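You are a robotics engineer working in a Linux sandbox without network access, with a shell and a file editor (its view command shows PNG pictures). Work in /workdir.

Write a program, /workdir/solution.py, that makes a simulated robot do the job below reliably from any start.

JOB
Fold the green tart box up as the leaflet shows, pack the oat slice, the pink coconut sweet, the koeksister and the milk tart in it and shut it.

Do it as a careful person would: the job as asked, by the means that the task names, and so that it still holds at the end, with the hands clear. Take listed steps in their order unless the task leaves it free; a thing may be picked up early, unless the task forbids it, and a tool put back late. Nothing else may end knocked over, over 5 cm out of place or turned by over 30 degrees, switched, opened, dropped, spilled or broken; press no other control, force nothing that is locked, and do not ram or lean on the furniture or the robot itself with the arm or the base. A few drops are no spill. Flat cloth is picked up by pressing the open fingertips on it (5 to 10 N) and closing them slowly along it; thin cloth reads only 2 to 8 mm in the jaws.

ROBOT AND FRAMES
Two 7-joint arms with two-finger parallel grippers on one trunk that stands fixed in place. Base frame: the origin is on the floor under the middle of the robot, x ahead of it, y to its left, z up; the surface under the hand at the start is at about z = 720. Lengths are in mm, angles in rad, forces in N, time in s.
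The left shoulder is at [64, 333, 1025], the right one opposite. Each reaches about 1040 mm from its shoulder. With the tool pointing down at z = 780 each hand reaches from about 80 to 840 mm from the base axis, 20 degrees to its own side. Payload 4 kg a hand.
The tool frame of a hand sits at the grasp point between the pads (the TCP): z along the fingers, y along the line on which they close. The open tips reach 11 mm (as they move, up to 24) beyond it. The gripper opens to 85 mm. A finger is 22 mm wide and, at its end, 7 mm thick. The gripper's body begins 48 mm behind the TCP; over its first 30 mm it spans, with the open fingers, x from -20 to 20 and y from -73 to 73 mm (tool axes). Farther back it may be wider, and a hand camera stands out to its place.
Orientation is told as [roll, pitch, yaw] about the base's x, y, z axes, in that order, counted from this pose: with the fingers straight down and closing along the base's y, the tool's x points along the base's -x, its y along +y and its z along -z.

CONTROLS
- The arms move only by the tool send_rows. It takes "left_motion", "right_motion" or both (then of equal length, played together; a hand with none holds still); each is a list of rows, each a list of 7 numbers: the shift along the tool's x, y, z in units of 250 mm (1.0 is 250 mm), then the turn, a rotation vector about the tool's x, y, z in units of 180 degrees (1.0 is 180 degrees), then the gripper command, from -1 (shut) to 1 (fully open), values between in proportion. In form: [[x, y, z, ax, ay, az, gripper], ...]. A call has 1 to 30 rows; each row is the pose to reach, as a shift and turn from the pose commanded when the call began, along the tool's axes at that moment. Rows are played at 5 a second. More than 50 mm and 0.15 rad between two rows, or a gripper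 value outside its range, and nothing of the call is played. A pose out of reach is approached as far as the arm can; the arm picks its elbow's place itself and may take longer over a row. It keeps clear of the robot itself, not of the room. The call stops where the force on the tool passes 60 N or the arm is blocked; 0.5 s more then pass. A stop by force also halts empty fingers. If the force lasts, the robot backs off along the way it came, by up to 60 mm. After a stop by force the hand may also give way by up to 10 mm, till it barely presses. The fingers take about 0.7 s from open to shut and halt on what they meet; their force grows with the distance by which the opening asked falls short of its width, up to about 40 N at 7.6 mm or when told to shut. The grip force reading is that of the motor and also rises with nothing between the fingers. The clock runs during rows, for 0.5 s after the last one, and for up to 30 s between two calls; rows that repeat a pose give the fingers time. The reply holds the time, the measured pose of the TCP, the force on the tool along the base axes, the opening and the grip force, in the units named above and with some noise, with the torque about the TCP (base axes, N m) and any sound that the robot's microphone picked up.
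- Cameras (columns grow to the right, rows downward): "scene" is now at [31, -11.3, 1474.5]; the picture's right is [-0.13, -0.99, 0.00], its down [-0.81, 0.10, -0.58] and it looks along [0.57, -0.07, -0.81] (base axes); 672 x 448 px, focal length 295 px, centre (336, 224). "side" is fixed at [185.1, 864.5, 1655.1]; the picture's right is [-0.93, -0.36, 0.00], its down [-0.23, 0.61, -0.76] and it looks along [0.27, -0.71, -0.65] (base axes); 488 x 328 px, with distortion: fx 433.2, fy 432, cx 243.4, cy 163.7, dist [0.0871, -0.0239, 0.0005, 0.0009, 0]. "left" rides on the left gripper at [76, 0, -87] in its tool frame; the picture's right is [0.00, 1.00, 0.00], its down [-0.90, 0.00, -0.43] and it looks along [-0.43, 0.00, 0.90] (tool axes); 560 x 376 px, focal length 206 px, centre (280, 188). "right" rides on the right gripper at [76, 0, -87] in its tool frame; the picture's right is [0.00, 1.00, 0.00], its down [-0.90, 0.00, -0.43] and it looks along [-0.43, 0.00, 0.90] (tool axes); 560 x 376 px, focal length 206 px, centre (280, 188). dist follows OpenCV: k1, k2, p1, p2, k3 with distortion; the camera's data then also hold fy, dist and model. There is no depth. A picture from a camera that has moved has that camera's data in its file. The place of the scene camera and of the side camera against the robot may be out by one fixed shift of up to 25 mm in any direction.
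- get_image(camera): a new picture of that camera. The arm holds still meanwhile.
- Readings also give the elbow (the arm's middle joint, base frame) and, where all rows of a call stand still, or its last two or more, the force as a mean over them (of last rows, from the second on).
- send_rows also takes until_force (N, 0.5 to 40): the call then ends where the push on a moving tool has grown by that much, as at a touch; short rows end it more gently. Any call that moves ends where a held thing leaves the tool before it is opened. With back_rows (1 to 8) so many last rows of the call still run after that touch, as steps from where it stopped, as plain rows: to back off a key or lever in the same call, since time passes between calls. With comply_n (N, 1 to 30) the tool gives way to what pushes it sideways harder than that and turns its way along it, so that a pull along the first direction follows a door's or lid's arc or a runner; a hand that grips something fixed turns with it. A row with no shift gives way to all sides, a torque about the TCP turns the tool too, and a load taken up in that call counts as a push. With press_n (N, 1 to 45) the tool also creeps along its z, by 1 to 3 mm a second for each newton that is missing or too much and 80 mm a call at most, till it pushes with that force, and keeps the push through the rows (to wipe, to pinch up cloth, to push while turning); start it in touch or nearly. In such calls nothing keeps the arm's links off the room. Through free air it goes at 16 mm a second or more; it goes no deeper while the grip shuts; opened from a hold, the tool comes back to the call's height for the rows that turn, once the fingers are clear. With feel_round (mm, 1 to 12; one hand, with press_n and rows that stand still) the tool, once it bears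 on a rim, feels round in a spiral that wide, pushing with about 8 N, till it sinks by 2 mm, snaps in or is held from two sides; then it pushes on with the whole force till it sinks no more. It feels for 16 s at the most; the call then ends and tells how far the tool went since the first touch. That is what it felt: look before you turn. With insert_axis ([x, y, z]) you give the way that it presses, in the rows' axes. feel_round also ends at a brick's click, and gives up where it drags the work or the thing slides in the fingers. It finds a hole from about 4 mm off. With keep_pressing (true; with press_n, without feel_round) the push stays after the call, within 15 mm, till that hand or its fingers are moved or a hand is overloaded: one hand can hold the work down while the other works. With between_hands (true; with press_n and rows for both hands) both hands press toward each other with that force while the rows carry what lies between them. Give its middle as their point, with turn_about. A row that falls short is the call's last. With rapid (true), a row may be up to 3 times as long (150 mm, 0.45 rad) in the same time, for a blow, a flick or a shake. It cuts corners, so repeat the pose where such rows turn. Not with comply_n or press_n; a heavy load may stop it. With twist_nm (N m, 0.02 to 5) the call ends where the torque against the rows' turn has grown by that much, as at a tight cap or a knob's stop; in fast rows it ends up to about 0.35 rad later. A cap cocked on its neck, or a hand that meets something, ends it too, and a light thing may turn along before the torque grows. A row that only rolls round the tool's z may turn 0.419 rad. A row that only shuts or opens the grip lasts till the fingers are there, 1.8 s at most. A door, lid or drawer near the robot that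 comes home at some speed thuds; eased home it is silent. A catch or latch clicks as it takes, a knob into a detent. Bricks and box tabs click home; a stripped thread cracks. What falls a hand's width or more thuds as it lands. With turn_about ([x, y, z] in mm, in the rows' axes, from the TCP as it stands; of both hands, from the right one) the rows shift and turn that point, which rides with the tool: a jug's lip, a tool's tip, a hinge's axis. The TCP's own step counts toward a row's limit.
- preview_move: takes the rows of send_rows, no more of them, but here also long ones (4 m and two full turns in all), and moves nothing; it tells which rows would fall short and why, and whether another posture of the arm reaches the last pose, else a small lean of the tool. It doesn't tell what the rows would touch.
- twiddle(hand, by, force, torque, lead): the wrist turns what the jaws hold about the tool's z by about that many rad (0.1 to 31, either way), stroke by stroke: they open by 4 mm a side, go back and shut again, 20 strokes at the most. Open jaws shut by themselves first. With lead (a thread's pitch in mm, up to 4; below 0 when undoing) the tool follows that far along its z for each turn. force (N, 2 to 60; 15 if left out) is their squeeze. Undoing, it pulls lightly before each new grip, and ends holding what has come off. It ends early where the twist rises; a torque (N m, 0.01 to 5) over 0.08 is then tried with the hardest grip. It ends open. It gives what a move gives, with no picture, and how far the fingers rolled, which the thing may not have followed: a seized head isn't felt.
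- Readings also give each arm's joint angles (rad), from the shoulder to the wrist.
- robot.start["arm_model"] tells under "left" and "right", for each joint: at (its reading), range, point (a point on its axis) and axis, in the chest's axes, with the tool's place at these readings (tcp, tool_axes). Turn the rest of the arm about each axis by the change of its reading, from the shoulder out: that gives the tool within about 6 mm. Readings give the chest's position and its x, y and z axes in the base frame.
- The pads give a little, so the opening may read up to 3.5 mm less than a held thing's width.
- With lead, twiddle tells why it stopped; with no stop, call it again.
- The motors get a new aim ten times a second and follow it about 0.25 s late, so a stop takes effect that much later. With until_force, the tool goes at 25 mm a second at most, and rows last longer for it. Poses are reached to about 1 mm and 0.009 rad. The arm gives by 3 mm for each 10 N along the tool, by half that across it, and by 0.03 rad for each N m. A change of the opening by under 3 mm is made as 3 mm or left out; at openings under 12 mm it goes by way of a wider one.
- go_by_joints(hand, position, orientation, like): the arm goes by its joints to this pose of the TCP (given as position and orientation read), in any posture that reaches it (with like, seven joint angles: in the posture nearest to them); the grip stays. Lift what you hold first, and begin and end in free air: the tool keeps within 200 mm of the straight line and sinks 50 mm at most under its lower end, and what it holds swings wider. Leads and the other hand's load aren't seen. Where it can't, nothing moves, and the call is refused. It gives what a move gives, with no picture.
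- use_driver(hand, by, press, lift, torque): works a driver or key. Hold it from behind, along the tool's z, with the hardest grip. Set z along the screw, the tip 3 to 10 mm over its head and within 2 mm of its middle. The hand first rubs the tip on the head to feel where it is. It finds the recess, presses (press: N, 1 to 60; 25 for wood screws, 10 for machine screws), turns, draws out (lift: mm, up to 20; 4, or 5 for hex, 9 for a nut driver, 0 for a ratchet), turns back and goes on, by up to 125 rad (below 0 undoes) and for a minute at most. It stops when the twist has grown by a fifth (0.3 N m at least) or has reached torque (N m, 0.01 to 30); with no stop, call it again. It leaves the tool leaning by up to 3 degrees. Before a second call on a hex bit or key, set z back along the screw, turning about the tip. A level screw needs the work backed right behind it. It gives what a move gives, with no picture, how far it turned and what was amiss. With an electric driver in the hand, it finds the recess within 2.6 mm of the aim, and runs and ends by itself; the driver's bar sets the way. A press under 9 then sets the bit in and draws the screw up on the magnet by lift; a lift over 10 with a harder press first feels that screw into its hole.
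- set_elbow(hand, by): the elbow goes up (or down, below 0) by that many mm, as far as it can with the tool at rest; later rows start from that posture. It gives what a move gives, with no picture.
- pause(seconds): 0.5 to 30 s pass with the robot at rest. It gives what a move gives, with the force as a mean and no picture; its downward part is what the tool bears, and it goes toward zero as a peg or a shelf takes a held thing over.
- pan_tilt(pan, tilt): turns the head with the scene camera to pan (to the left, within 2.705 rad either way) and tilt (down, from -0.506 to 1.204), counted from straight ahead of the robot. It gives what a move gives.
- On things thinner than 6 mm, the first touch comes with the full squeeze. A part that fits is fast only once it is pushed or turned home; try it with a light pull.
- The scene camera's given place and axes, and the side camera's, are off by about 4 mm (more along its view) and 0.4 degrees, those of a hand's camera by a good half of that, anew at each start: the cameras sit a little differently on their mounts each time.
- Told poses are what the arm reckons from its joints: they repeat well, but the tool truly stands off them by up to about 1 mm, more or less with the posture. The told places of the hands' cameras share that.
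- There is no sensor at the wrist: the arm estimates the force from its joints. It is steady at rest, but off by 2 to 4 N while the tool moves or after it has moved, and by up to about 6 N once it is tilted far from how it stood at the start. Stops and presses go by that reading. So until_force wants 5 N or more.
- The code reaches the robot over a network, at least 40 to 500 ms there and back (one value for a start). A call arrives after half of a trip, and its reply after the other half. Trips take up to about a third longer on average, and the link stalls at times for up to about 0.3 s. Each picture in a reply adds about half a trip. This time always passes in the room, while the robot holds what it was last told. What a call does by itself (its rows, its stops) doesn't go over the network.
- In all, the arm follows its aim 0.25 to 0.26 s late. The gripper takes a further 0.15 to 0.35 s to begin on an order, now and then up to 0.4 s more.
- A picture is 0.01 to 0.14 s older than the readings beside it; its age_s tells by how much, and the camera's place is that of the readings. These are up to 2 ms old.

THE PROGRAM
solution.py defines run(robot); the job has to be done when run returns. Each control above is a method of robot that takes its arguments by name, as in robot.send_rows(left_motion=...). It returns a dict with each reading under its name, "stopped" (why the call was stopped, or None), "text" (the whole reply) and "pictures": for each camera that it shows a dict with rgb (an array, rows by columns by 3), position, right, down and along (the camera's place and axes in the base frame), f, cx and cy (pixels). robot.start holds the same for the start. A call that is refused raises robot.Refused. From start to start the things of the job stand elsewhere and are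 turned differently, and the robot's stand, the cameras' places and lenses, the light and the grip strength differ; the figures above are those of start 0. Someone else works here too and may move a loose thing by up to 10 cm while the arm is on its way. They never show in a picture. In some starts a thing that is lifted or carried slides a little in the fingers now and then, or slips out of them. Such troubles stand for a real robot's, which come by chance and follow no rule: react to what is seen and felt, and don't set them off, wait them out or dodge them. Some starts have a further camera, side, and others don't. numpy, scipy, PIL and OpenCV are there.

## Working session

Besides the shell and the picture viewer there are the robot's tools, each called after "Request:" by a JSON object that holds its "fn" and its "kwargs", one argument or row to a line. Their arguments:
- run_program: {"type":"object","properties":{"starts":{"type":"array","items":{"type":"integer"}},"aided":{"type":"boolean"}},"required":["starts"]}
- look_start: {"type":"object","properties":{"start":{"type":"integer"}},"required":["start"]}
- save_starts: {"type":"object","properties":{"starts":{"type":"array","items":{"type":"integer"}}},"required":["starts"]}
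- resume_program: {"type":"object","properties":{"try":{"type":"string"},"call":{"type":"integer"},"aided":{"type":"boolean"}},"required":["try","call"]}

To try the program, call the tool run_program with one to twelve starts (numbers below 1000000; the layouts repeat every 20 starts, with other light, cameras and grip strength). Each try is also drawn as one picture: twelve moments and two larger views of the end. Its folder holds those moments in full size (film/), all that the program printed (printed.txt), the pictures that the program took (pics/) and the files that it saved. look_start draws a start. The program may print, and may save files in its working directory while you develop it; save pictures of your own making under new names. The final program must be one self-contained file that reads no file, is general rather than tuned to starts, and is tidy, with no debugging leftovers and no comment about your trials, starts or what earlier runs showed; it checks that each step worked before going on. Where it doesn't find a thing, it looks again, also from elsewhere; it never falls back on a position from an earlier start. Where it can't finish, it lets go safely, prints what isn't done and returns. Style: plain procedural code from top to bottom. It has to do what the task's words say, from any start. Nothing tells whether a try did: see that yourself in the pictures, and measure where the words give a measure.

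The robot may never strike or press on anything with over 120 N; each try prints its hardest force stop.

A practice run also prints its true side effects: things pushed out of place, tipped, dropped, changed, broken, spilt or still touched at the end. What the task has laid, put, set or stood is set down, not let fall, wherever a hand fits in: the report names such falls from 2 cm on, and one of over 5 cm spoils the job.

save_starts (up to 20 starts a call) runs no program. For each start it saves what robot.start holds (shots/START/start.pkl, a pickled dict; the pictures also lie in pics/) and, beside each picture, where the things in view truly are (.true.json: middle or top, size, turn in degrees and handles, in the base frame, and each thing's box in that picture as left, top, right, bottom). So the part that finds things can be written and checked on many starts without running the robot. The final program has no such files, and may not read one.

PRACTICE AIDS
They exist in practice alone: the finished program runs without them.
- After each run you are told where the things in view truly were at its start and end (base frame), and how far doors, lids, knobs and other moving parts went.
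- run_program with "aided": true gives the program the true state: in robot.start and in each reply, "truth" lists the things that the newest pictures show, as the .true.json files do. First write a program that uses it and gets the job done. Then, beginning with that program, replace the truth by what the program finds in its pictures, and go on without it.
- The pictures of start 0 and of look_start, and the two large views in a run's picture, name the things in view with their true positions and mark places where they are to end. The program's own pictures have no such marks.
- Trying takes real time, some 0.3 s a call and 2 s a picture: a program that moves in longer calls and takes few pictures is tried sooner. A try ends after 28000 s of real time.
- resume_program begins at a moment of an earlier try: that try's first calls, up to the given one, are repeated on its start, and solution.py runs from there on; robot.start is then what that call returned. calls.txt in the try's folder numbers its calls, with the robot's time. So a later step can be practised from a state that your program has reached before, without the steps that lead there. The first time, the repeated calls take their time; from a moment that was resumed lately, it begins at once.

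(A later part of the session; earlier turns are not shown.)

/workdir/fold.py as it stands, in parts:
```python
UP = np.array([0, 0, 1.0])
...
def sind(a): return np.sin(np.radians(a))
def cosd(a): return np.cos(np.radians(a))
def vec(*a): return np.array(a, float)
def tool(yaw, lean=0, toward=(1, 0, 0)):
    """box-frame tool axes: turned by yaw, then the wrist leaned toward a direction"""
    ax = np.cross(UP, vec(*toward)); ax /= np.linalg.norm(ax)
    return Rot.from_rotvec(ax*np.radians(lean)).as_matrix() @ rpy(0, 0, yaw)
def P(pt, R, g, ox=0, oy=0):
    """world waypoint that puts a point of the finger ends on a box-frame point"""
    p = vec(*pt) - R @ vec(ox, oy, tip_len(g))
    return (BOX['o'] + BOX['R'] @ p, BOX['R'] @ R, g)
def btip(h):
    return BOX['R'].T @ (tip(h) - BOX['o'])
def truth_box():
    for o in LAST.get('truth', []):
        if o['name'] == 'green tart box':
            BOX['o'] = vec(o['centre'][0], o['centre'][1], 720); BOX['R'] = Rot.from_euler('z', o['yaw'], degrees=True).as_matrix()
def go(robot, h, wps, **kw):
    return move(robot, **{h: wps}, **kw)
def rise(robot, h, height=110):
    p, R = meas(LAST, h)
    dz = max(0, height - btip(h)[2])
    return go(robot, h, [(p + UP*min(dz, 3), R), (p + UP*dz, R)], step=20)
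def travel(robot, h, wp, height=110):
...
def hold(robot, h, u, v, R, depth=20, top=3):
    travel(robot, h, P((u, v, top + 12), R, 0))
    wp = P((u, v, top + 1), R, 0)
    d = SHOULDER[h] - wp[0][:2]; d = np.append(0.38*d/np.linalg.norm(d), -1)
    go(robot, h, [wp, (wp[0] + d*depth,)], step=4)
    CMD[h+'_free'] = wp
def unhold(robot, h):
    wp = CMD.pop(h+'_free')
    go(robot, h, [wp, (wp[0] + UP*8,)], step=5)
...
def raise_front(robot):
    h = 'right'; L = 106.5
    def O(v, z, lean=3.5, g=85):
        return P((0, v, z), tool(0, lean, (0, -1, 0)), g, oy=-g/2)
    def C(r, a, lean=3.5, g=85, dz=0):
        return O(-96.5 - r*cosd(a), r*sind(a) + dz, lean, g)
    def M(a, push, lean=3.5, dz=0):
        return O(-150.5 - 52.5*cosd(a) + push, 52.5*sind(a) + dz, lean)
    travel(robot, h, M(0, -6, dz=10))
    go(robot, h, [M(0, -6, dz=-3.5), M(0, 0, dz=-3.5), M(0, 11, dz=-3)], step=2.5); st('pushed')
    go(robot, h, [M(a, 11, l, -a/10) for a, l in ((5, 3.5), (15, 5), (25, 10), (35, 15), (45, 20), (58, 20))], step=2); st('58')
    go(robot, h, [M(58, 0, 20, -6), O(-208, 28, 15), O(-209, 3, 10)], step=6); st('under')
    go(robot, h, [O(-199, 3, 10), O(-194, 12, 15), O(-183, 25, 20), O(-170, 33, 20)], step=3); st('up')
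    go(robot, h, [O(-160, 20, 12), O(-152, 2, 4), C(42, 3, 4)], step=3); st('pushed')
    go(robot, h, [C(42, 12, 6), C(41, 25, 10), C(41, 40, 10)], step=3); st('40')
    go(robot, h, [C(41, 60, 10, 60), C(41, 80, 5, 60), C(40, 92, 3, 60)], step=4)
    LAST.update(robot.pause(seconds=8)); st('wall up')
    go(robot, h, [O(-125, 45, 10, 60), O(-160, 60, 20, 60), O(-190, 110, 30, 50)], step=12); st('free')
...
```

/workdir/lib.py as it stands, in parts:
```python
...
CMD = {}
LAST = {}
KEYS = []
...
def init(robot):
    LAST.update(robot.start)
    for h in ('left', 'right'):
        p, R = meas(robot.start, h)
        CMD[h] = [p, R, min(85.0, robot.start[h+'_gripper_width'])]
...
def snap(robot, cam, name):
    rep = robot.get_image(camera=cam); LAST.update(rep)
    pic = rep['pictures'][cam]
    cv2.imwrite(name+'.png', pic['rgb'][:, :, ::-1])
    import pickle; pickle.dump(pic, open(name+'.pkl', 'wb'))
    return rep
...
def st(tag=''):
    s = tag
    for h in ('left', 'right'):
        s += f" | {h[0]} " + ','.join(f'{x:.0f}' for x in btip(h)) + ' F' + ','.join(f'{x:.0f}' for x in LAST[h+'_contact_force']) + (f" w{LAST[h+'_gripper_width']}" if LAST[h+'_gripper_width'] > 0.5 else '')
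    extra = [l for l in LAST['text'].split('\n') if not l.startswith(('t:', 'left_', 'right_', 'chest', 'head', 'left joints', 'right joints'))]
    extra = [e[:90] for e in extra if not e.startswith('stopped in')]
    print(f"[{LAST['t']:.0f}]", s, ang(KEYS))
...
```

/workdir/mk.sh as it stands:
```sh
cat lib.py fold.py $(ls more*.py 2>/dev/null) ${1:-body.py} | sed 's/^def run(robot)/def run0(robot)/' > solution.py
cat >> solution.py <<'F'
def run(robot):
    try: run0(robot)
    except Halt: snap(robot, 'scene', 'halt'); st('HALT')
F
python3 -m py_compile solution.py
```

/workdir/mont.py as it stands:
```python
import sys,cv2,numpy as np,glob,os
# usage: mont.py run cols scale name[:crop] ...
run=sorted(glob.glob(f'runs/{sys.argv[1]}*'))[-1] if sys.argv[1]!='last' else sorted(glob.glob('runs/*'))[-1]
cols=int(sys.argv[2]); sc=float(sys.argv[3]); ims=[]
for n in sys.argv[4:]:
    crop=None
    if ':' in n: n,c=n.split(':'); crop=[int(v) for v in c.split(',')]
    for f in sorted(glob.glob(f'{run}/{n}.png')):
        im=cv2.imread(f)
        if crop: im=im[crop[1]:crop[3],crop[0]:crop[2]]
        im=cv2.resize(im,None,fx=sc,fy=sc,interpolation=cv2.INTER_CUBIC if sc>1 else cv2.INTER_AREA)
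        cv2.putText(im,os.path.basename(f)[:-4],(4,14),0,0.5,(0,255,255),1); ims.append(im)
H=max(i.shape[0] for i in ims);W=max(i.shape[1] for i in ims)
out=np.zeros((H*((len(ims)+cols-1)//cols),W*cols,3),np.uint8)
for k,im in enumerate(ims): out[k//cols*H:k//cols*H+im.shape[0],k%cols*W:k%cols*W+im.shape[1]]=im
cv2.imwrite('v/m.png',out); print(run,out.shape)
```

Request:
{"fn": "resume_program", "kwargs": {
  "try": "020_start17",
  "call": 97,
  "aided": true
}}

```text
start 17: the program ran to its end; ended at 341 s after 10 calls; force stops 0; side effects: tart box is still touched; picture: runs/021_start17/film.png
truly, at the start (base frame, mm): green tart box middle [600.0, -29.0, 721.0], turned 0.0 degrees; oat slice middle [551.0, -356.0, 739.0], turned -100.0 degrees; green tart box inside top [600.0, -27.0, 723.0], turned 0.0 degrees; pink coconut sweet middle [485.0, -350.0, 740.0], turned -88.0 degrees; koeksister middle [615.0, -362.0, 740.0], turned -91.0 degrees; milk tart middle [684.0, -368.0, 740.0], turned -95.0 degrees; green tart box left side middle [483.0, -29.0, 721.0], turned to 0.0 degrees (shut 90.0, open 0.0); green tart box back wall middle [600.0, 93.0, 721.0], turned to -0.0 degrees (shut 90.0, open 0.0); green tart box left back ear middle [483.0, 93.0, 721.0], turned to 0.0 degrees (shut 90.0, open 0.0); cake board middle [587.0, -359.0, 725.0], turned -95.0 degrees; green tart box right side middle [717.0, -29.0, 721.0], turned to 0.0 degrees (shut 90.0, open 0.0); green tart box front wall middle [600.0, -151.0, 721.0], turned to -0.0 degrees (shut 90.0, open 0.0); green tart box right back ear middle [717.0, 93.0, 721.0], turned to 0.0 degrees (shut 90.0, open 0.0); green tart box left front ear middle [483.0, -151.0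, 721.0], turned to -0.0 degrees (shut 90.0, open 0.0); green tart box lid middle [600.0, 210.0, 721.0], turned to 0.0 degrees (shut 90.0, open 0.0); green tart box left lid wing middle [493.0, 214.0, 721.0], turned to 0.0 degrees (shut 90.0, open 0.0)
truly, at the end (base frame, mm): green tart box middle [603.0, -25.0, 721.0], turned -1.0 degrees; oat slice middle [551.0, -356.0, 739.0], turned -100.0 degrees; green tart box inside top [603.0, -23.0, 723.0], turned -1.0 degrees; pink coconut sweet middle [485.0, -350.0, 740.0], turned -88.0 degrees; koeksister middle [615.0, -362.0, 740.0], turned -91.0 degrees; milk tart middle [684.0, -368.0, 740.0], turned -95.0 degrees; green tart box inner wall middle [601.0, -130.0, 778.0], turned to 70.1 degrees (shut 90.0, open 0.0); green tart box back wall middle [604.0, 98.0, 722.0], turned to 0.0 degrees (shut 90.0, open 0.0); green tart box right back ear middle [671.0, 70.0, 751.0], turned to 85.1 degrees (shut 90.0, open 0.0); green tart box left back ear middle [538.0, 72.0, 750.0], turned to 85.4 degrees (shut 90.0, open 0.0); green tart box wall top middle [601.0, -153.0, 765.0], turned to 36.1 degrees (shut 90.0, open 0.0); green tart box front wall middle [601.0, -137.0, 742.0], turned to 52.1 degrees (shut 90.0, open 0.0); green tart box right side middle [698.0, -26.0, 747.0], turned to 81.8 degrees (shut 90.0, open 0.0); green tart box left side middle [509.0, -23.0, 747.0], turned to 84.1 degrees (shut 90.0, open 0.0); green tart box left front ear middle [537.0, -118.0, 750.0], turned to 87.5 degrees (shut 90.0, open 0.0); green tart box right front ear middle [668.0, -120.0, 751.0], turned to 86.9 degrees (shut 90.0, open 0.0)
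truly, parts that move: green tart box left side turns from 90 (shut) to 0 (open) degrees: 0 at the start, 0 to 88.1 on the way, 84.1 at the end; green tart box back wall turns from 90 (shut) to 0 (open) degrees: -0 at the start, -0 to -0 on the way, 0 at the end; green tart box left back ear turns from 90 (shut) to 0 (open) degrees: 0 at the start, 0 to 85.4 on the way, 85.4 at the end; green tart box right side turns from 90 (shut) to 0 (open) degrees: 0 at the start, 0 to 88.1 on the way, 81.8 at the end; green tart box front wall turns from 90 (shut) to 0 (open) degrees: -0 at the start, -0 to 90.5 on the way, 52.1 at the end; green tart box right back ear turns from 90 (shut) to 0 (open) degrees: 0 at the start, 0 to 85.1 on the way, 85.1 at the end; green tart box left front ear turns from 90 (shut) to 0 (open) degrees: -0 at the start, -0 to 90 on the way, 87.5 at the end; green tart box lid turns from 90 (shut) to 0 (open) degrees: 0 at the start, 0 to 0 on the way, 0 at the end
[325] down 4 | l 1,34,7 F-0,5,31 | r -1,-93,25 F-2,-1,12 w9.2 box 603,-24,721 y-1 t0 fw=90 iw=120 lfe=90 ls=88 rfe=90 rs=88 wt=60
[326] down 8 | l 1,34,7 F-0,5,31 | r -1,-93,25 F-3,-2,18 w9.2 box 603,-24,721 y-1 t0 fw=90 iw=119 lfe=90 ls=88 rfe=90 rs=88 wt=60
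[328] down 12 | l 1,34,7 F0,5,31 | r -1,-93,25 F-5,-3,23 w9.2 box 603,-24,721 y-1 t0 fw=90 iw=119 lfe=90 ls=88 rfe=90 rs=88 wt=60
[330] down 16 | l 1,34,7 F0,5,30 | r -1,-93,25 F-8,-4,29 w9.2 box 603,-24,721 y-1 t0 fw=90 iw=118 lfe=90 ls=88 rfe=90 rs=88 wt=61
[331] down 20 | l 1,33,7 F1,5,30 | r 0,-93,22 F-10,-2,32 w9.2 box 603,-24,721 y-1 t0 fw=90 iw=118 lfe=90 ls=88 rfe=90 rs=88 wt=62
[333] down 24 | l 1,33,7 F1,5,30 | r 1,-93,18 F-8,-2,33 w9.2 box 603,-24,721 y-1 t0 fw=90 iw=116 lfe=90 ls=88 rfe=90 rs=88 wt=63
[340] off | l 1,33,7 F-0,5,31 | r -1,-97,101 F-2,-2,-3 w30.0 box 603,-25,721 y-1 t0 fw=52 iw=70 lfe=88 ls=84 rfe=87 rs=82 wt=36
```

```bash
cd /workdir && python3 mont.py 021 2 1.7 s1 s2
```

```text
runs/021_start17 (639, 1904, 3)
```

View /workdir/v/m.png

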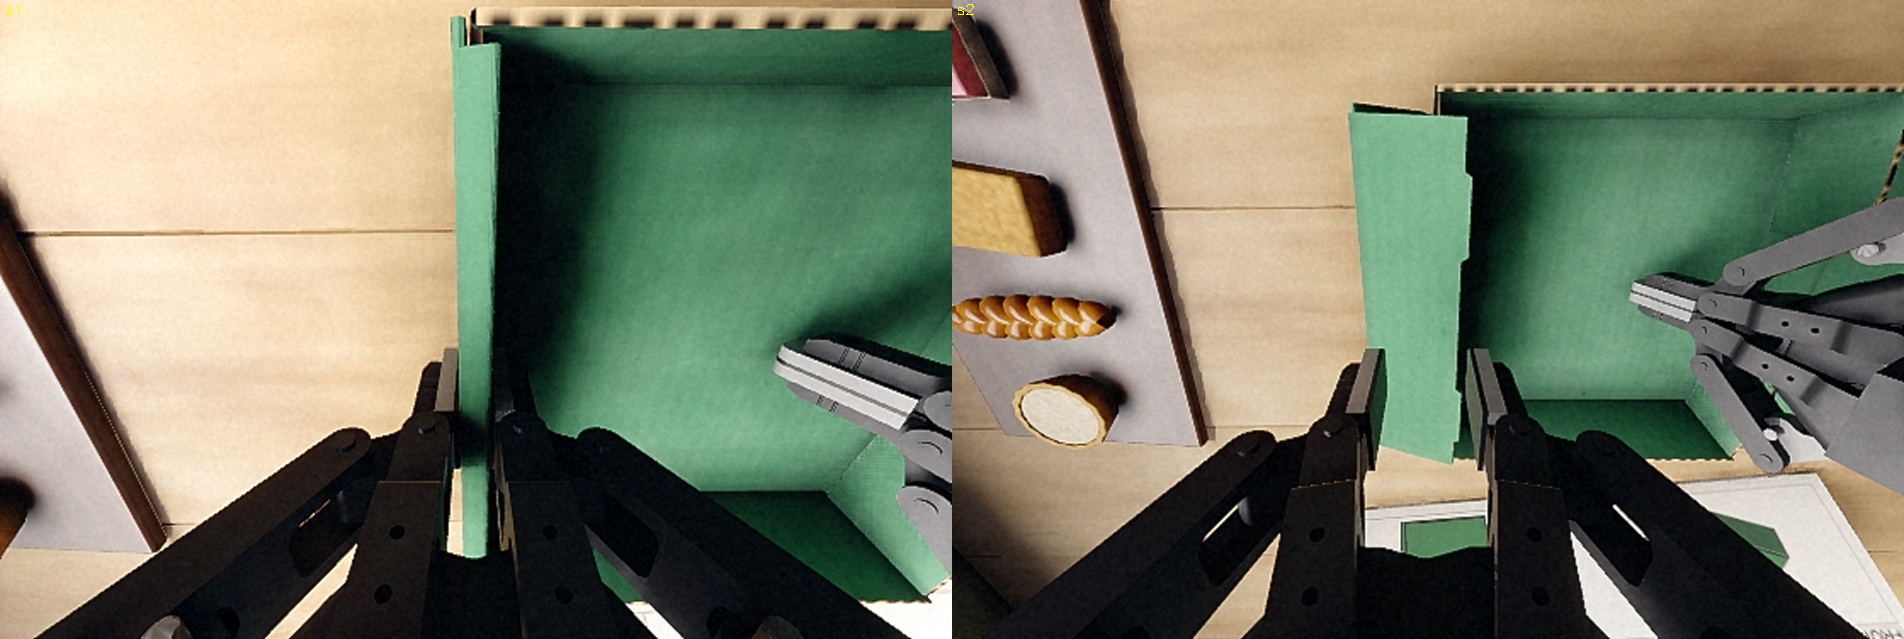

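```bash
cd /workdir && python3 - <<'E'
s=open('fold.py').read()
a=s.index("    go(robot, h, [M(58, 0, 20, -6)")
s=s[:a]+'''    go(robot, h, [M(58, 0, 20, -6), O(-207, 30, 25), O(-205, 14, 30), O(-190, 4.5, 33)], step=6); st('under')
    def K(f, b, lean, g=85, s=28):
        return O(-96.5 - 54*cosd(f) - s*cosd(f + b) - 1.5*sind(f + b), 1.5 + 54*sind(f) + s*sind(f + b) - 1.5*cosd(f + b), lean, g)
    go(robot, h, [O(-178, 12, 35), K(0, 50, 35), K(15, 50, 35), K(30, 50, 35)], step=3); st('30')
    go(robot, h, [K(45, 50, 35, 60), K(60, 50, 30, 40), K(75, 50, 25, 40), K(92, 50, 20, 40)], step=4)
    LAST.update(robot.pause(seconds=6)); st('wall up')
    go(robot, h, [K(70, 35, 25, 40), O(-150, 70, 25, 40), O(-185, 110, 25, 45)], step=12); st('free')
def roll_front(robot):
    h = 'right'
    def I(v, z, lean, g):
        return P((0, v, z), tool(0, lean, (0, -1, 0)), g, oy=g/2)
    def J(outer, inner, g=None):
        d = vec(*inner) - vec(*outer); m = (vec(*inner) + vec(*outer))/2
        w = np.linalg.norm(d)
        return P((0, m[0], m[1]), tool(0, np.degrees(np.arctan2(d[1], d[0])), (0, -1, 0)), w if g is None else g)
    go(robot, h, [I(-165, 120, 25, 45), I(-160, 60, 25, 45)], step=15); st('ready')
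    go(robot, h, [I(-140, 60, 25, 45), I(-115, 67, 25, 45), I(-92, 66, 20, 45)], step=5); st('tipped')
    go(robot, h, [I(-85, 58, 15, 45), I(-84, 42, 12, 45)], step=2.5)
    LAST.update(robot.pause(seconds=6)); st('ridge')
    go(robot, h, [I(-78, 44, 15, 45), J((-98.5, 32), (-64, 44))], step=2); st('level')
    go(robot, h, [J((-98.5, 23), (-66, 30)), J((-98.5, 18), (-75, 20))], step=1.5); st('down')
    go(robot, h, [J((-98.5, 16), (-84, 16))]*5, step=1.5); st('14')
    go(robot, h, [J((-98.5, 16), (-88, 16), 9)]*6, step=1.5); st('9')
    snap(robot, 'scene', 's2')
    go(robot, h, [J((-98.5, 20), (-88, 20), 30)]*5 + [J((-98.5, 110), (-88, 110), 30)], step=15); st('off')
'''
open('fold.py','w').write(s)
E
cat > body.py <<'E'
def run(robot):
    init(robot); truth_box()
    KEYS[:] = 'fw wt iw ls rs lfe rfe'.split()
    hold(robot, 'left', 0, 35, tool(270, 25, (0,1,0)), 20)
    snap(robot, 'right', 's1'); truth_box()
    raise_front(robot); truth_box()
    roll_front(robot)
    unhold(robot, 'left')
    snap(robot, 'right', 's3'); st('end')
E
sh mk.sh
```

```text
(no output)
```

Request:
{"fn": "resume_program", "kwargs": {
  "try": "015_start17",
  "call": 75,
  "aided": true
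}}

```text
start 17: the program ran to its end; ended at 323 s after 21 calls; force stops 0; side effects: tart box is still touched; tart box inner is still touched; picture: runs/022_start17/film.png
truly, at the start (base frame, mm): green tart box middle [600.0, -29.0, 721.0], turned 0.0 degrees; oat slice middle [551.0, -356.0, 739.0], turned -100.0 degrees; green tart box inside top [600.0, -27.0, 723.0], turned 0.0 degrees; pink coconut sweet middle [485.0, -350.0, 740.0], turned -88.0 degrees; koeksister middle [615.0, -362.0, 740.0], turned -91.0 degrees; milk tart middle [684.0, -368.0, 740.0], turned -95.0 degrees; green tart box left side middle [483.0, -29.0, 721.0], turned to 0.0 degrees (shut 90.0, open 0.0); green tart box back wall middle [600.0, 93.0, 721.0], turned to -0.0 degrees (shut 90.0, open 0.0); green tart box left back ear middle [483.0, 93.0, 721.0], turned to 0.0 degrees (shut 90.0, open 0.0); cake board middle [587.0, -359.0, 725.0], turned -95.0 degrees; green tart box right side middle [717.0, -29.0, 721.0], turned to 0.0 degrees (shut 90.0, open 0.0); green tart box front wall middle [600.0, -151.0, 721.0], turned to -0.0 degrees (shut 90.0, open 0.0); green tart box right back ear middle [717.0, 93.0, 721.0], turned to 0.0 degrees (shut 90.0, open 0.0); green tart box left front ear middle [483.0, -151.0, 721.0], turned to -0.0 degrees (shut 90.0, open 0.0); green tart box lid middle [600.0, 210.0, 721.0], turned to 0.0 degrees (shut 90.0, open 0.0); green tart box left lid wing middle [493.0, 214.0, 721.0], turned to 0.0 degrees (shut 90.0, open 0.0)
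truly, at the end (base frame, mm): green tart box middle [602.0, -28.0, 721.0], turned -1.0 degrees; oat slice middle [551.0, -356.0, 739.0], turned -100.0 degrees; green tart box inside top [602.0, -26.0, 723.0], turned -1.0 degrees; pink coconut sweet middle [485.0, -350.0, 740.0], turned -88.0 degrees; koeksister middle [615.0, -362.0, 740.0], turned -91.0 degrees; milk tart middle [684.0, -368.0, 740.0], turned -95.0 degrees; green tart box wall top middle [601.0, -112.0, 774.0], turned to 25.0 degrees (shut 90.0, open 0.0); green tart box inner wall middle [601.0, -85.0, 780.0], turned to 47.2 degrees (shut 90.0, open 0.0); green tart box front wall middle [601.0, -119.0, 747.0], turned to 101.5 degrees (shut 90.0, open 0.0); green tart box back wall middle [604.0, 94.0, 721.0], turned to 0.0 degrees (shut 90.0, open 0.0); green tart box right front ear middle [683.0, -100.0, 752.0], turned to 139.8 degrees (shut 90.0, open 0.0); green tart box left front ear middle [520.0, -99.0, 752.0], turned to 137.3 degrees (shut 90.0, open 0.0); green tart box right back ear middle [676.0, 67.0, 755.0], turned to 85.1 degrees (shut 90.0, open 0.0); green tart box left back ear middle [530.0, 68.0, 755.0], turned to 85.4 degrees (shut 90.0, open 0.0); green tart box right side middle [702.0, -29.0, 746.0], turned to 71.5 degrees (shut 90.0, open 0.0); green tart box left side middle [502.0, -27.0, 746.0], turned to 70.2 degrees (shut 90.0, open 0.0)
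truly, parts that move: green tart box left side turns from 90 (shut) to 0 (open) degrees: 0 at the start, 0 to 84 on the way, 70.2 at the end; green tart box back wall turns from 90 (shut) to 0 (open) degrees: -0 at the start, -0 to -0 on the way, 0 at the end; green tart box left back ear turns from 90 (shut) to 0 (open) degrees: 0 at the start, 0 to 85.4 on the way, 85.4 at the end; green tart box right side turns from 90 (shut) to 0 (open) degrees: 0 at the start, 0 to 81.8 on the way, 71.5 at the end; green tart box front wall turns from 90 (shut) to 0 (open) degrees: -0 at the start, -0 to 101.5 on the way, 101.5 at the end; green tart box right back ear turns from 90 (shut) to 0 (open) degrees: 0 at the start, 0 to 85.1 on the way, 85.1 at the end; green tart box left front ear turns from 90 (shut) to 0 (open) degrees: -0 at the start, -0 to 137.5 on the way, 137.3 at the end; green tart box lid turns from 90 (shut) to 0 (open) degrees: 0 at the start, 0 to 0 on the way, 0 at the end
[265] pushed | l 0,35,7 F-1,2,31 | r 0,-160,2 F-2,-14,4 w85.6 box 602,-29,721 y-1 t0 fw=-0 iw=-0 lfe=85 ls=84 rfe=85 rs=82 wt=-0
[274] 58 | l 1,36,8 F-1,3,31 | r 1,-135,58 F-2,-12,10 w85.6 box 602,-28,721 y-1 t0 fw=-0 iw=47 lfe=85 ls=84 rfe=85 rs=82 wt=16
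[277] under | l 1,36,8 F-1,3,31 | r -1,-155,28 F-1,-2,2 w85.2 box 602,-28,721 y-1 t0 fw=0 iw=20 lfe=85 ls=84 rfe=85 rs=82 wt=5
[283] 30 | l 1,36,8 F-1,3,31 | r -1,-115,80 F-2,-3,-2 w85.2 box 602,-28,721 y-1 t0 fw=33 iw=30 lfe=85 ls=84 rfe=85 rs=82 wt=11
[294] wall up | l 1,36,8 F-1,3,31 | r 1,-54,84 F0,-5,1 w40.0 box 602,-28,721 y-1 t0 fw=91 iw=37 lfe=91 ls=83 rfe=92 rs=81 wt=14
[298] free | l 1,36,8 F-1,3,31 | r -0,-165,121 F0,-2,0 w44.0 box 602,-28,721 y-1 t0 fw=51 iw=20 lfe=88 ls=83 rfe=88 rs=81 wt=6
[300] ready | l 1,35,8 F-1,3,31 | r -0,-180,50 F-1,-2,0 w44.0 box 602,-28,721 y-1 t0 fw=51 iw=20 lfe=88 ls=83 rfe=88 rs=81 wt=6
[304] tipped | l 1,35,8 F-1,3,31 | r -1,-114,59 F1,-5,1 w44.0 box 602,-28,721 y-1 t0 fw=91 iw=23 lfe=92 ls=83 rfe=91 rs=81 wt=9
[314] ridge | l 1,35,8 F-1,3,31 | r 1,-105,42 F-1,-3,7 w48.0 box 602,-28,721 y-1 t0 fw=91 iw=37 lfe=96 ls=83 rfe=95 rs=81 wt=16
[318] level | l 1,35,8 F-1,3,31 | r 0,-84,39 F-0,-7,1 w39.6 box 602,-28,721 y-1 t0 fw=98 iw=36 lfe=130 ls=74 rfe=143 rs=78 wt=16
  ! [322] stopped in row 13 (right hand): the held thing left the tool; the commanded pose is now the measured one 
[322] HALT | l 1,35,8 F-2,2,3 | r 1,-83,32 F-2,-3,4 w33.2 box 602,-28,721 y-1 t0 fw=102 iw=47 lfe=138 ls=70 rfe=141 rs=72 wt=25
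```

```bash
cd /workdir && python3 - <<'E'
s=open('fold.py').read()
s=s.replace("O(-185, 110, 25, 45)]","O(-175, 115, 25, 0)]")
a=s.index("def roll_front")
s=s[:a]+'''def crease_top(robot):
    h = 'right'
    def N(v, z, lean):
        return P((0, v, z), tool(90, lean, (0, -1, 0)), 0, ox=11)
    go(robot, h, [N(-165, 120, 20), N(-160, 66, 20)], step=15); st('ready')
    go(robot, h, [N(-135, 66, 20), N(-105, 72, 20), N(-84, 70, 15)], step=5); st('tipped')
    go(robot, h, [N(-76, 60, 8), N(-74, 42, 3)], step=2.5)
    LAST.update(robot.pause(seconds=5)); st('ridge')
    go(robot, h, [N(-62, 46, 0), N(-48, 44, 0), N(-48, 30, 0)], step=2.5)
    LAST.update(robot.pause(seconds=5)); st('iw')
    go(robot, h, [N(-50, 50, 0), N(-75, 85, 5), N(-130, 120, 15)], step=10); st('free')
def roll_front(robot):
    h = 'right'
    def J(outer, inner, g=None):
        d = vec(*inner) - vec(*outer); m = (vec(*inner) + vec(*outer))/2
        w = np.linalg.norm(d)
        return P((0, m[0], m[1]), tool(0, np.degrees(np.arctan2(d[1], d[0])), (0, -1, 0)), w if g is None else g)
    go(robot, h, [J((-185, 85), (-144, 119)), J((-170, 44), (-129, 78))], step=15); st('ready')
    go(robot, h, [J((-145, 38), (-104, 72)), J((-120, 38), (-80, 69))], step=6); st('tipped')
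    go(robot, h, [J((-98.5, 38), (-68, 61)), J((-98.5, 32), (-64, 46))], step=2.5); st('level')
    go(robot, h, [J((-98.5, 23), (-66, 30)), J((-98.5, 18), (-75, 20))], step=1.5); st('down')
    go(robot, h, [J((-98.5, 16), (-84, 16))]*5, step=1.5); st('14')
    go(robot, h, [J((-98.5, 16), (-88, 16), 9)]*6, step=1.5); st('9')
    snap(robot, 'scene', 's2')
    go(robot, h, [J((-98.5, 20), (-88, 20), 30)]*5 + [J((-98.5, 110), (-88, 110), 30)], step=15); st('off')
'''
open('fold.py','w').write(s)
E
sed -i 's/    roll_front(robot)/    crease_top(robot); roll_front(robot)/' body.py
sh mk.sh
```

```text
(no output)
```

Request:
{"fn": "resume_program", "kwargs": {
  "try": "015_start17",
  "call": 75,
  "aided": true
}}

```text
start 17: the program ran to its end; ended at 357 s after 31 calls; force stops 0; side effects: none; picture: runs/023_start17/film.png
truly, at the start (base frame, mm): green tart box middle [600.0, -29.0, 721.0], turned 0.0 degrees; oat slice middle [551.0, -356.0, 739.0], turned -100.0 degrees; green tart box inside top [600.0, -27.0, 723.0], turned 0.0 degrees; pink coconut sweet middle [485.0, -350.0, 740.0], turned -88.0 degrees; koeksister middle [615.0, -362.0, 740.0], turned -91.0 degrees; milk tart middle [684.0, -368.0, 740.0], turned -95.0 degrees; green tart box left side middle [483.0, -29.0, 721.0], turned to 0.0 degrees (shut 90.0, open 0.0); green tart box back wall middle [600.0, 93.0, 721.0], turned to -0.0 degrees (shut 90.0, open 0.0); green tart box left back ear middle [483.0, 93.0, 721.0], turned to 0.0 degrees (shut 90.0, open 0.0); cake board middle [587.0, -359.0, 725.0], turned -95.0 degrees; green tart box right side middle [717.0, -29.0, 721.0], turned to 0.0 degrees (shut 90.0, open 0.0); green tart box front wall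 middle [600.0, -151.0, 721.0], turned to -0.0 degrees (shut 90.0, open 0.0); green tart box right back ear middle [717.0, 93.0, 721.0], turned to 0.0 degrees (shut 90.0, open 0.0); green tart box left front ear middle [483.0, -151.0, 721.0], turned to -0.0 degrees (shut 90.0, open 0.0); green tart box lid middle [600.0, 210.0, 721.0], turned to 0.0 degrees (shut 90.0, open 0.0); green tart box left lid wing middle [493.0, 214.0, 721.0], turned to 0.0 degrees (shut 90.0, open 0.0)
truly, at the end (base frame, mm): green tart box middle [602.0, -29.0, 722.0], turned -1.0 degrees; oat slice middle [551.0, -356.0, 739.0], turned -100.0 degrees; green tart box inside top [602.0, -27.0, 723.0], turned -1.0 degrees; pink coconut sweet middle [485.0, -350.0, 740.0], turned -88.0 degrees; koeksister middle [615.0, -362.0, 740.0], turned -91.0 degrees; milk tart middle [684.0, -368.0, 740.0], turned -95.0 degrees; green tart box inner wall middle [601.0, -136.0, 781.0], turned to 71.4 degrees (shut 90.0, open 0.0); green tart box left back ear middle [537.0, 68.0, 750.0], turned to 85.4 degrees (shut 90.0, open 0.0); green tart box back wall middle [604.0, 94.0, 721.0], turned to -0.0 degrees (shut 90.0, open 0.0); green tart box right back ear middle [670.0, 66.0, 751.0], turned to 85.1 degrees (shut 90.0, open 0.0); green tart box wall top middle [600.0, -157.0, 765.0], turned to 27.3 degrees (shut 90.0, open 0.0); green tart box left side middle [508.0, -27.0, 747.0], turned to 84.1 degrees (shut 90.0, open 0.0); green tart box right side middle [697.0, -30.0, 747.0], turned to 81.8 degrees (shut 90.0, open 0.0); green tart box front wall middle [600.0, -141.0, 742.0], turned to 51.7 degrees (shut 90.0, open 0.0); green tart box left front ear middle [536.0, -122.0, 750.0],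 turned to 87.5 degrees (shut 90.0, open 0.0); green tart box right front ear middle [667.0, -124.0, 751.0], turned to 87.6 degrees (shut 90.0, open 0.0)
truly, parts that move: green tart box left side turns from 90 (shut) to 0 (open) degrees: 0 at the start, 0 to 87.6 on the way, 84.1 at the end; green tart box back wall turns from 90 (shut) to 0 (open) degrees: -0 at the start, -0 to -0 on the way, -0 at the end; green tart box left back ear turns from 90 (shut) to 0 (open) degrees: 0 at the start, 0 to 85.4 on the way, 85.4 at the end; green tart box right side turns from 90 (shut) to 0 (open) degrees: 0 at the start, 0 to 87.6 on the way, 81.8 at the end; green tart box front wall turns from 90 (shut) to 0 (open) degrees: -0 at the start, -0 to 91 on the way, 51.7 at the end; green tart box right back ear turns from 90 (shut) to 0 (open) degrees: 0 at the start, 0 to 85.1 on the way, 85.1 at the end; green tart box left front ear turns from 90 (shut) to 0 (open) degrees: -0 at the start, -0 to 95.5 on the way, 87.5 at the end; green tart box lid turns from 90 (shut) to 0 (open) degrees: 0 at the start, 0 to 0 on the way, 0 at the end
[265] pushed | l 0,35,7 F-1,2,31 | r 0,-160,2 F1,-13,2 w85.6 box 602,-29,721 y-1 t0 fw=-0 iw=-0 lfe=85 ls=84 rfe=85 rs=82 wt=-0
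[274] 58 | l 1,36,8 F-1,3,31 | r 1,-136,58 F-2,-12,10 w85.6 box 602,-28,721 y-1 t0 fw=-0 iw=47 lfe=85 ls=84 rfe=85 rs=82 wt=16
[277] under | l 1,36,8 F-1,3,31 | r -1,-154,28 F-1,-2,-0 w85.2 box 602,-28,721 y-1 t0 fw=0 iw=20 lfe=85 ls=84 rfe=85 rs=82 wt=5
[283] 30 | l 1,36,8 F-1,3,31 | r -1,-115,80 F-2,-3,-4 w85.2 box 602,-28,721 y-1 t0 fw=33 iw=30 lfe=85 ls=84 rfe=85 rs=82 wt=11
[294] wall up | l 1,36,8 F-1,3,31 | r 0,-55,83 F-1,-5,1 w40.4 box 602,-28,721 y-1 t0 fw=91 iw=35 lfe=96 ls=83 rfe=94 rs=81 wt=14
[298] free | l 1,36,8 F-1,3,31 | r 0,-175,116 F2,-2,-0 box 602,-28,721 y-1 t0 fw=51 iw=20 lfe=88 ls=83 rfe=88 rs=81 wt=5
[302] ready | l 1,35,8 F-1,3,31 | r -0,-151,73 F-2,-5,4 box 602,-28,721 y-1 t0 fw=23 iw=56 lfe=88 ls=83 rfe=88 rs=81 wt=17
[306] tipped | l 1,35,8 F-1,3,31 | r -1,-73,73 F0,-2,1 box 602,-28,721 y-1 t0 fw=73 iw=73 lfe=88 ls=83 rfe=88 rs=81 wt=14
[316] ridge | l 1,35,8 F-1,3,31 | r -1,-61,45 F-0,0,0 box 602,-28,721 y-1 t0 fw=86 iw=111 lfe=89 ls=86 rfe=89 rs=86 wt=15
[326] iw | l 1,35,8 F-1,3,31 | r -0,-37,30 F-0,-4,-3 box 602,-28,721 y-1 t0 fw=50 iw=64 lfe=88 ls=84 rfe=88 rs=82 wt=5
[330] free | l 1,35,8 F-1,3,31 | r -0,-119,124 F-1,-1,-1 box 602,-28,721 y-1 t0 fw=50 iw=64 lfe=88 ls=84 rfe=88 rs=82 wt=5
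[334] ready | l 1,35,8 F-1,3,31 | r -0,-149,61 F1,-2,-1 w53.2 box 602,-28,721 y-1 t0 fw=50 iw=64 lfe=88 ls=84 rfe=88 rs=82 wt=5
[337] tipped | l 1,35,8 F-1,3,31 | r -0,-100,54 F-1,-2,-1 w50.4 box 602,-28,721 y-1 t0 fw=74 iw=79 lfe=88 ls=84 rfe=88 rs=82 wt=8
[341] level | l 1,35,8 F-1,2,31 | r -1,-81,40 F-2,-1,1 w38.0 box 602,-28,721 y-1 t0 fw=90 iw=100 lfe=90 ls=84 rfe=90 rs=82 wt=11
[345] down | l 1,35,8 F-0,2,30 | r 1,-84,30 F-3,-2,15 w29.1 box 602,-29,721 y-1 t0 fw=90 iw=116 lfe=90 ls=84 rfe=90 rs=84 wt=22
[348] 14 | l 1,35,8 F-1,3,31 | r 1,-90,24 F-2,-1,12 w15.6 box 602,-29,721 y-1 t0 fw=90 iw=123 lfe=90 ls=87 rfe=90 rs=87 wt=43
[350] 9 | l 1,35,8 F-1,3,31 | r 1,-93,19 F1,-2,3 w10.8 box 602,-29,721 y-1 t0 fw=90 iw=122 lfe=90 ls=88 rfe=90 rs=88 wt=55
[354] off | l 1,35,8 F-1,3,31 | r -1,-93,110 F0,-3,-3 w30.0 box 602,-29,721 y-1 t0 fw=52 iw=71 lfe=88 ls=84 rfe=88 rs=82 wt=27
[356] end | l -0,34,12 F1,1,0 | r -1,-93,109 F1,-3,-2 w30.0 box 602,-29,722 y-1 t0 fw=52 iw=71 lfe=88 ls=84 rfe=88 rs=82 wt=27
```

```bash
cd /workdir && sed -i 's/0, ox=11)/0, ox=-11)/' fold.py && cat > body.py <<'E'
def run(robot):
    init(robot); truth_box(); CMD['right'][2] = 0; CMD['left'][2] = 0
    KEYS[:] = 'fw wt iw ls rs lfe rfe'.split()
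    st('begin')
    crease_top(robot); roll_front(robot)
    rise(robot, 'left', 20)
    snap(robot, 'right', 's3'); st('end')
E
sh mk.sh
```

```text
(no output)
```

Request:
{"fn": "resume_program", "kwargs": {
  "try": "023_start17",
  "call": 88,
  "aided": true
}}

```text
start 17: the program ran to its end; ended at 298 s after 2 calls; force stops 1, the hardest at 70 N; side effects: tart box is still touched; tart box inner is still touched; picture: runs/024_start17/film.png
truly, at the start (base frame, mm): green tart box middle [600.0, -29.0, 721.0], turned 0.0 degrees; oat slice middle [551.0, -356.0, 739.0], turned -100.0 degrees; green tart box inside top [600.0, -27.0, 723.0], turned 0.0 degrees; pink coconut sweet middle [485.0, -350.0, 740.0], turned -88.0 degrees; koeksister middle [615.0, -362.0, 740.0], turned -91.0 degrees; milk tart middle [684.0, -368.0, 740.0], turned -95.0 degrees; green tart box left side middle [483.0, -29.0, 721.0], turned to 0.0 degrees (shut 90.0, open 0.0); green tart box back wall middle [600.0, 93.0, 721.0], turned to -0.0 degrees (shut 90.0, open 0.0); green tart box left back ear middle [483.0, 93.0, 721.0], turned to 0.0 degrees (shut 90.0, open 0.0); cake board middle [587.0, -359.0, 725.0], turned -95.0 degrees; green tart box right side middle [717.0, -29.0, 721.0], turned to 0.0 degrees (shut 90.0, open 0.0); green tart box front wall middle [600.0, -151.0, 721.0], turned to -0.0 degrees (shut 90.0, open 0.0); green tart box right back ear middle [717.0, 93.0, 721.0], turned to 0.0 degrees (shut 90.0, open 0.0); green tart box left front ear middle [483.0, -151.0, 721.0], turned to -0.0 degrees (shut 90.0, open 0.0); green tart box lid middle [600.0, 210.0, 721.0], turned to 0.0 degrees (shut 90.0, open 0.0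); green tart box left lid wing middle [493.0, 214.0, 721.0], turned to 0.0 degrees (shut 90.0, open 0.0)
truly, at the end (base frame, mm): green tart box middle [596.0, -40.0, 740.0], turned 16.0 degrees; oat slice middle [551.0, -356.0, 739.0], turned -100.0 degrees; green tart box inside top [595.0, -39.0, 742.0], turned 16.0 degrees; pink coconut sweet middle [485.0, -350.0, 740.0], turned -88.0 degrees; koeksister middle [615.0, -362.0, 740.0], turned -91.0 degrees; milk tart middle [684.0, -368.0, 740.0], turned -95.0 degrees; green tart box inner wall middle [619.0, -173.0, 816.0], turned to 3.0 degrees (shut 90.0, open 0.0); green tart box wall top middle [620.0, -162.0, 790.0], turned to 5.6 degrees (shut 90.0, open 0.0); green tart box right back ear middle [629.0, 69.0, 778.0], turned to 85.1 degrees (shut 90.0, open 0.0); green tart box back wall middle [563.0, 78.0, 738.0], turned to 3.5 degrees (shut 90.0, open 0.0); green tart box right side middle [682.0, -15.0, 782.0], turned to 80.7 degrees (shut 90.0, open 0.0); green tart box front wall middle [621.0, -147.0, 765.0], turned to 58.3 degrees (shut 90.0, open 0.0); green tart box left back ear middle [502.0, 34.0, 754.0], turned to 85.4 degrees (shut 90.0, open 0.0); green tart box left front ear middle [553.0, -149.0, 760.0], turned to 87.3 degrees (shut 90.0, open 0.0); green tart box right front ear middle [679.0, -114.0, 784.0], turned to 87.6 degrees (shut 90.0, open 0.0); green tart box left side middle [501.0, -66.0, 749.0], turned to 82.6 degrees (shut 90.0, open 0.0)
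truly, parts that move: green tart box left side turns from 90 (shut) to 0 (open) degrees: 0 at the start, 0 to 84 on the way, 82.6 at the end; green tart box back wall turns from 90 (shut) to 0 (open) degrees: -0 at the start, -0 to 3.5 on the way, 3.5 at the end; green tart box left back ear turns from 90 (shut) to 0 (open) degrees: 0 at the start, 0 to 85.4 on the way, 85.4 at the end; green tart box right side turns from 90 (shut) to 0 (open) degrees: 0 at the start, 0 to 81.8 on the way, 80.7 at the end; green tart box front wall turns from 90 (shut) to 0 (open) degrees: -0 at the start, -0 to 91 on the way, 58.3 at the end; green tart box right back ear turns from 90 (shut) to 0 (open) degrees: 0 at the start, 0 to 85.1 on the way, 85.1 at the end; green tart box left front ear turns from 90 (shut) to 0 (open) degrees: -0 at the start, -0 to 95.5 on the way, 87.3 at the end; green tart box lid turns from 90 (shut) to 0 (open) degrees: 0 at the start, 0 to 0 on the way, 0 at the end
[294] begin | l 1,35,7 F-1,3,31 | r 0,-56,81 F-1,-5,1 w40.4 box 602,-28,721 y-1 t0 fw=91 iw=35 lfe=96 ls=83 rfe=94 rs=81 wt=14
  ! [298] stopped in row 12 (left hand): the force on the tool passed its limit at 70 N (the readings are from after the stop); the commanded pose is now the measured one 
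[298] HALT | l -5,30,28 F-4,1,8 | r 12,-149,103 F4,-0,-1 w24.4 box 596,-40,740 y16 t10 fw=58 iw=3 lfe=87 ls=83 rfe=88 rs=81 wt=6
```

Request:
{"fn": "resume_program", "kwargs": {
  "try": "023_start17",
  "call": 89,
  "aided": true
}}

```text
start 17: the program ran to its end; ended at 357 s after 17 calls; force stops 0; side effects: tart box is still touched; picture: runs/025_start17/film.png
truly, at the start (base frame, mm): green tart box middle [600.0, -29.0, 721.0], turned 0.0 degrees; oat slice middle [551.0, -356.0, 739.0], turned -100.0 degrees; green tart box inside top [600.0, -27.0, 723.0], turned 0.0 degrees; pink coconut sweet middle [485.0, -350.0, 740.0], turned -88.0 degrees; koeksister middle [615.0, -362.0, 740.0], turned -91.0 degrees; milk tart middle [684.0, -368.0, 740.0], turned -95.0 degrees; green tart box left side middle [483.0, -29.0, 721.0], turned to 0.0 degrees (shut 90.0, open 0.0); green tart box back wall middle [600.0, 93.0, 721.0], turned to -0.0 degrees (shut 90.0, open 0.0); green tart box left back ear middle [483.0, 93.0, 721.0], turned to 0.0 degrees (shut 90.0, open 0.0); cake board middle [587.0, -359.0, 725.0], turned -95.0 degrees; green tart box right side middle [717.0, -29.0, 721.0], turned to 0.0 degrees (shut 90.0, open 0.0); green tart box front wall middle [600.0, -151.0, 721.0], turned to -0.0 degrees (shut 90.0, open 0.0); green tart box right back ear middle [717.0, 93.0, 721.0], turned to 0.0 degrees (shut 90.0, open 0.0); green tart box left front ear middle [483.0, -151.0, 721.0], turned to -0.0 degrees (shut 90.0, open 0.0); green tart box lid middle [600.0, 210.0, 721.0], turned to 0.0 degrees (shut 90.0, open 0.0); green tart box left lid wing middle [493.0, 214.0, 721.0], turned to 0.0 degrees (shut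 90.0, open 0.0)
truly, at the end (base frame, mm): green tart box middle [601.0, -27.0, 721.0], turned -1.0 degrees; oat slice middle [551.0, -356.0, 739.0], turned -100.0 degrees; green tart box inside top [601.0, -25.0, 723.0], turned -1.0 degrees; pink coconut sweet middle [485.0, -350.0, 740.0], turned -88.0 degrees; koeksister middle [615.0, -362.0, 740.0], turned -91.0 degrees; milk tart middle [684.0, -368.0, 740.0], turned -95.0 degrees; green tart box inner wall middle [600.0, -129.0, 781.0], turned to 67.7 degrees (shut 90.0, open 0.0); green tart box back wall middle [602.0, 96.0, 721.0], turned to 0.0 degrees (shut 90.0, open 0.0); green tart box left back ear middle [536.0, 70.0, 750.0], turned to 85.4 degrees (shut 90.0, open 0.0); green tart box right back ear middle [669.0, 68.0, 751.0], turned to 85.1 degrees (shut 90.0, open 0.0); green tart box wall top middle [599.0, -152.0, 768.0], turned to 31.3 degrees (shut 90.0, open 0.0); green tart box right side middle [696.0, -28.0, 747.0], turned to 81.8 degrees (shut 90.0, open 0.0); green tart box left side middle [507.0, -26.0, 747.0], turned to 84.0 degrees (shut 90.0, open 0.0); green tart box front wall middle [600.0, -137.0, 743.0], turned to 56.5 degrees (shut 90.0, open 0.0); green tart box right front ear middle [666.0, -122.0, 751.0], turned to 87.5 degrees (shut 90.0, open 0.0); green tart box left front ear middle [535.0, -120.0, 750.0], turned to 87.5 degrees (shut 90.0, open 0.0)
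truly, parts that move: green tart box left side turns from 90 (shut) to 0 (open) degrees: 0 at the start, 0 to 87.8 on the way, 84 at the end; green tart box back wall turns from 90 (shut) to 0 (open) degrees: -0 at the start, -0 to -0 on the way, 0 at the end; green tart box left back ear turns from 90 (shut) to 0 (open) degrees: 0 at the start, 0 to 85.4 on the way, 85.4 at the end; green tart box right side turns from 90 (shut) to 0 (open) degrees: 0 at the start, 0 to 87.8 on the way, 81.8 at the end; green tart box front wall turns from 90 (shut) to 0 (open) degrees: -0 at the start, -0 to 97.8 on the way, 56.5 at the end; green tart box right back ear turns from 90 (shut) to 0 (open) degrees: 0 at the start, 0 to 85.1 on the way, 85.1 at the end; green tart box left front ear turns from 90 (shut) to 0 (open) degrees: -0 at the start, -0 to 138.6 on the way, 87.5 at the end; green tart box lid turns from 90 (shut) to 0 (open) degrees: 0 at the start, 0 to 0 on the way, 0 at the end
[298] begin | l 1,35,7 F-1,3,31 | r -0,-176,116 F2,-2,-0 box 602,-28,721 y-1 t0 fw=51 iw=20 lfe=88 ls=83 rfe=88 rs=81 wt=5
[302] ready | l 1,35,7 F-1,3,31 | r -0,-170,62 F-1,-3,-2 box 602,-28,721 y-1 t0 fw=51 iw=20 lfe=88 ls=83 rfe=88 rs=81 wt=5
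[306] tipped | l 1,35,7 F-1,3,31 | r -0,-97,67 F1,-6,-1 box 602,-28,721 y-1 t0 fw=92 iw=26 lfe=108 ls=83 rfe=104 rs=81 wt=11
[316] ridge | l 1,35,7 F-0,2,30 | r 0,-83,58 F-8,-6,24 box 602,-28,721 y-1 t0 fw=97 iw=29 lfe=131 ls=77 rfe=133 rs=76 wt=48
[326] iw | l 1,35,7 F0,3,30 | r 6,-69,57 F-9,-22,41 box 602,-28,721 y-1 t0 fw=98 iw=31 lfe=139 ls=79 rfe=138 rs=79 wt=50
[330] free | l 1,36,7 F-1,4,31 | r -0,-140,117 F-1,-1,-2 box 602,-28,721 y-1 t0 fw=56 iw=20 lfe=88 ls=78 rfe=88 rs=78 wt=27
[334] ready | l 1,36,7 F-1,4,31 | r -0,-149,60 F-0,-1,-0 w53.2 box 602,-28,721 y-1 t0 fw=56 iw=20 lfe=88 ls=78 rfe=88 rs=78 wt=27
[337] tipped | l 1,36,7 F-1,4,31 | r -0,-100,53 F-2,-2,-2 w50.4 box 602,-28,721 y-1 t0 fw=90 iw=23 lfe=94 ls=78 rfe=94 rs=78 wt=33
[341] level | l 1,36,7 F-0,3,30 | r -0,-79,50 F-6,-3,18 w40.8 box 602,-28,721 y-1 t0 fw=91 iw=65 lfe=95 ls=80 rfe=95 rs=80 wt=28
[346] down | l 1,35,8 F1,3,30 | r 0,-83,41 F-12,-3,34 w34.8 box 603,-28,721 y-1 t0 fw=89 iw=102 lfe=89 ls=83 rfe=89 rs=83 wt=26
[349] 14 | l 1,36,7 F1,3,30 | r 0,-87,40 F-14,-5,40 w22.8 box 603,-28,721 y-1 t0 fw=90 iw=110 lfe=90 ls=86 rfe=90 rs=86 wt=42
[351] 9 | l 1,36,7 F-0,4,31 | r 2,-93,23 F-1,-2,9 w9.2 box 603,-28,721 y-1 t0 fw=90 iw=120 lfe=90 ls=88 rfe=90 rs=88 wt=59
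[355] off | l 1,36,7 F-0,3,31 | r -1,-92,110 F1,1,-1 w30.0 box 603,-28,721 y-1 t0 fw=57 iw=68 lfe=88 ls=84 rfe=88 rs=82 wt=31
[356] end | l -0,36,8 F5,-1,12 | r -0,-92,109 F1,1,-1 w30.0 box 601,-27,721 y-1 t0 fw=56 iw=68 lfe=88 ls=84 rfe=88 rs=82 wt=31
```

```bash
cd /workdir && tail -7 runs/025_start17/calls.txt | tr '\n' ';'; cat > body.py <<'E'
def run(robot):
    init(robot); truth_box(); CMD['right'][2] = 9; CMD['left'][2] = 0
    KEYS[:] = 'fw wt iw ls rs lfe rfe'.split()
    st('begin')
    assert abs(btip('right')[2] - 22) < 6
    go(robot, 'right', [P((0, -92.5, 22), tool(0), 13)]*5); st('light')
    go(robot, 'right', [P((-40, -92.5, 22), tool(0, 12, (-1, 0, 0)), 13)], step=4); st('slid')
    p = CMD['left'][0]
    go(robot, 'left', [(p + UP*5,), (p + UP*80,)], step=10); st('left up')
    R = tool(180, 20, (0, 1, 0))
    travel(robot, 'left', P((60, -92, 66), R, 0), height=85); st('over ridge')
    for z in (56, 50, 45, 40, 36):
        go(robot, 'left', [P((60 - 0.3*(57 - z), -92 + 0.15*(57 - z), z), R, 0)], step=1.5); st(f'z {z}')
    go(robot, 'right', [(None, None, 0)]*6); st('shut')
    snap(robot, 'left', 's1')
    go(robot, 'left', [P((60, -92, 60), R, 0), P((60, -60, 100), R, 0)], step=6); st('left off')
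    go(robot, 'right', [(None, None, 30)]*5 + [P((-40, -92.5, 110), tool(0), 30)], step=15)
    snap(robot, 'right', 's3'); st('end')
E
sh mk.sh
```

```text
100 345.7 s send_rows;101 348.6 s send_rows;102 351.3 s send_rows;103 351.7 s get_image;104 354.9 s send_rows;105 356.2 s send_rows;106 356.6 s get_image;
```

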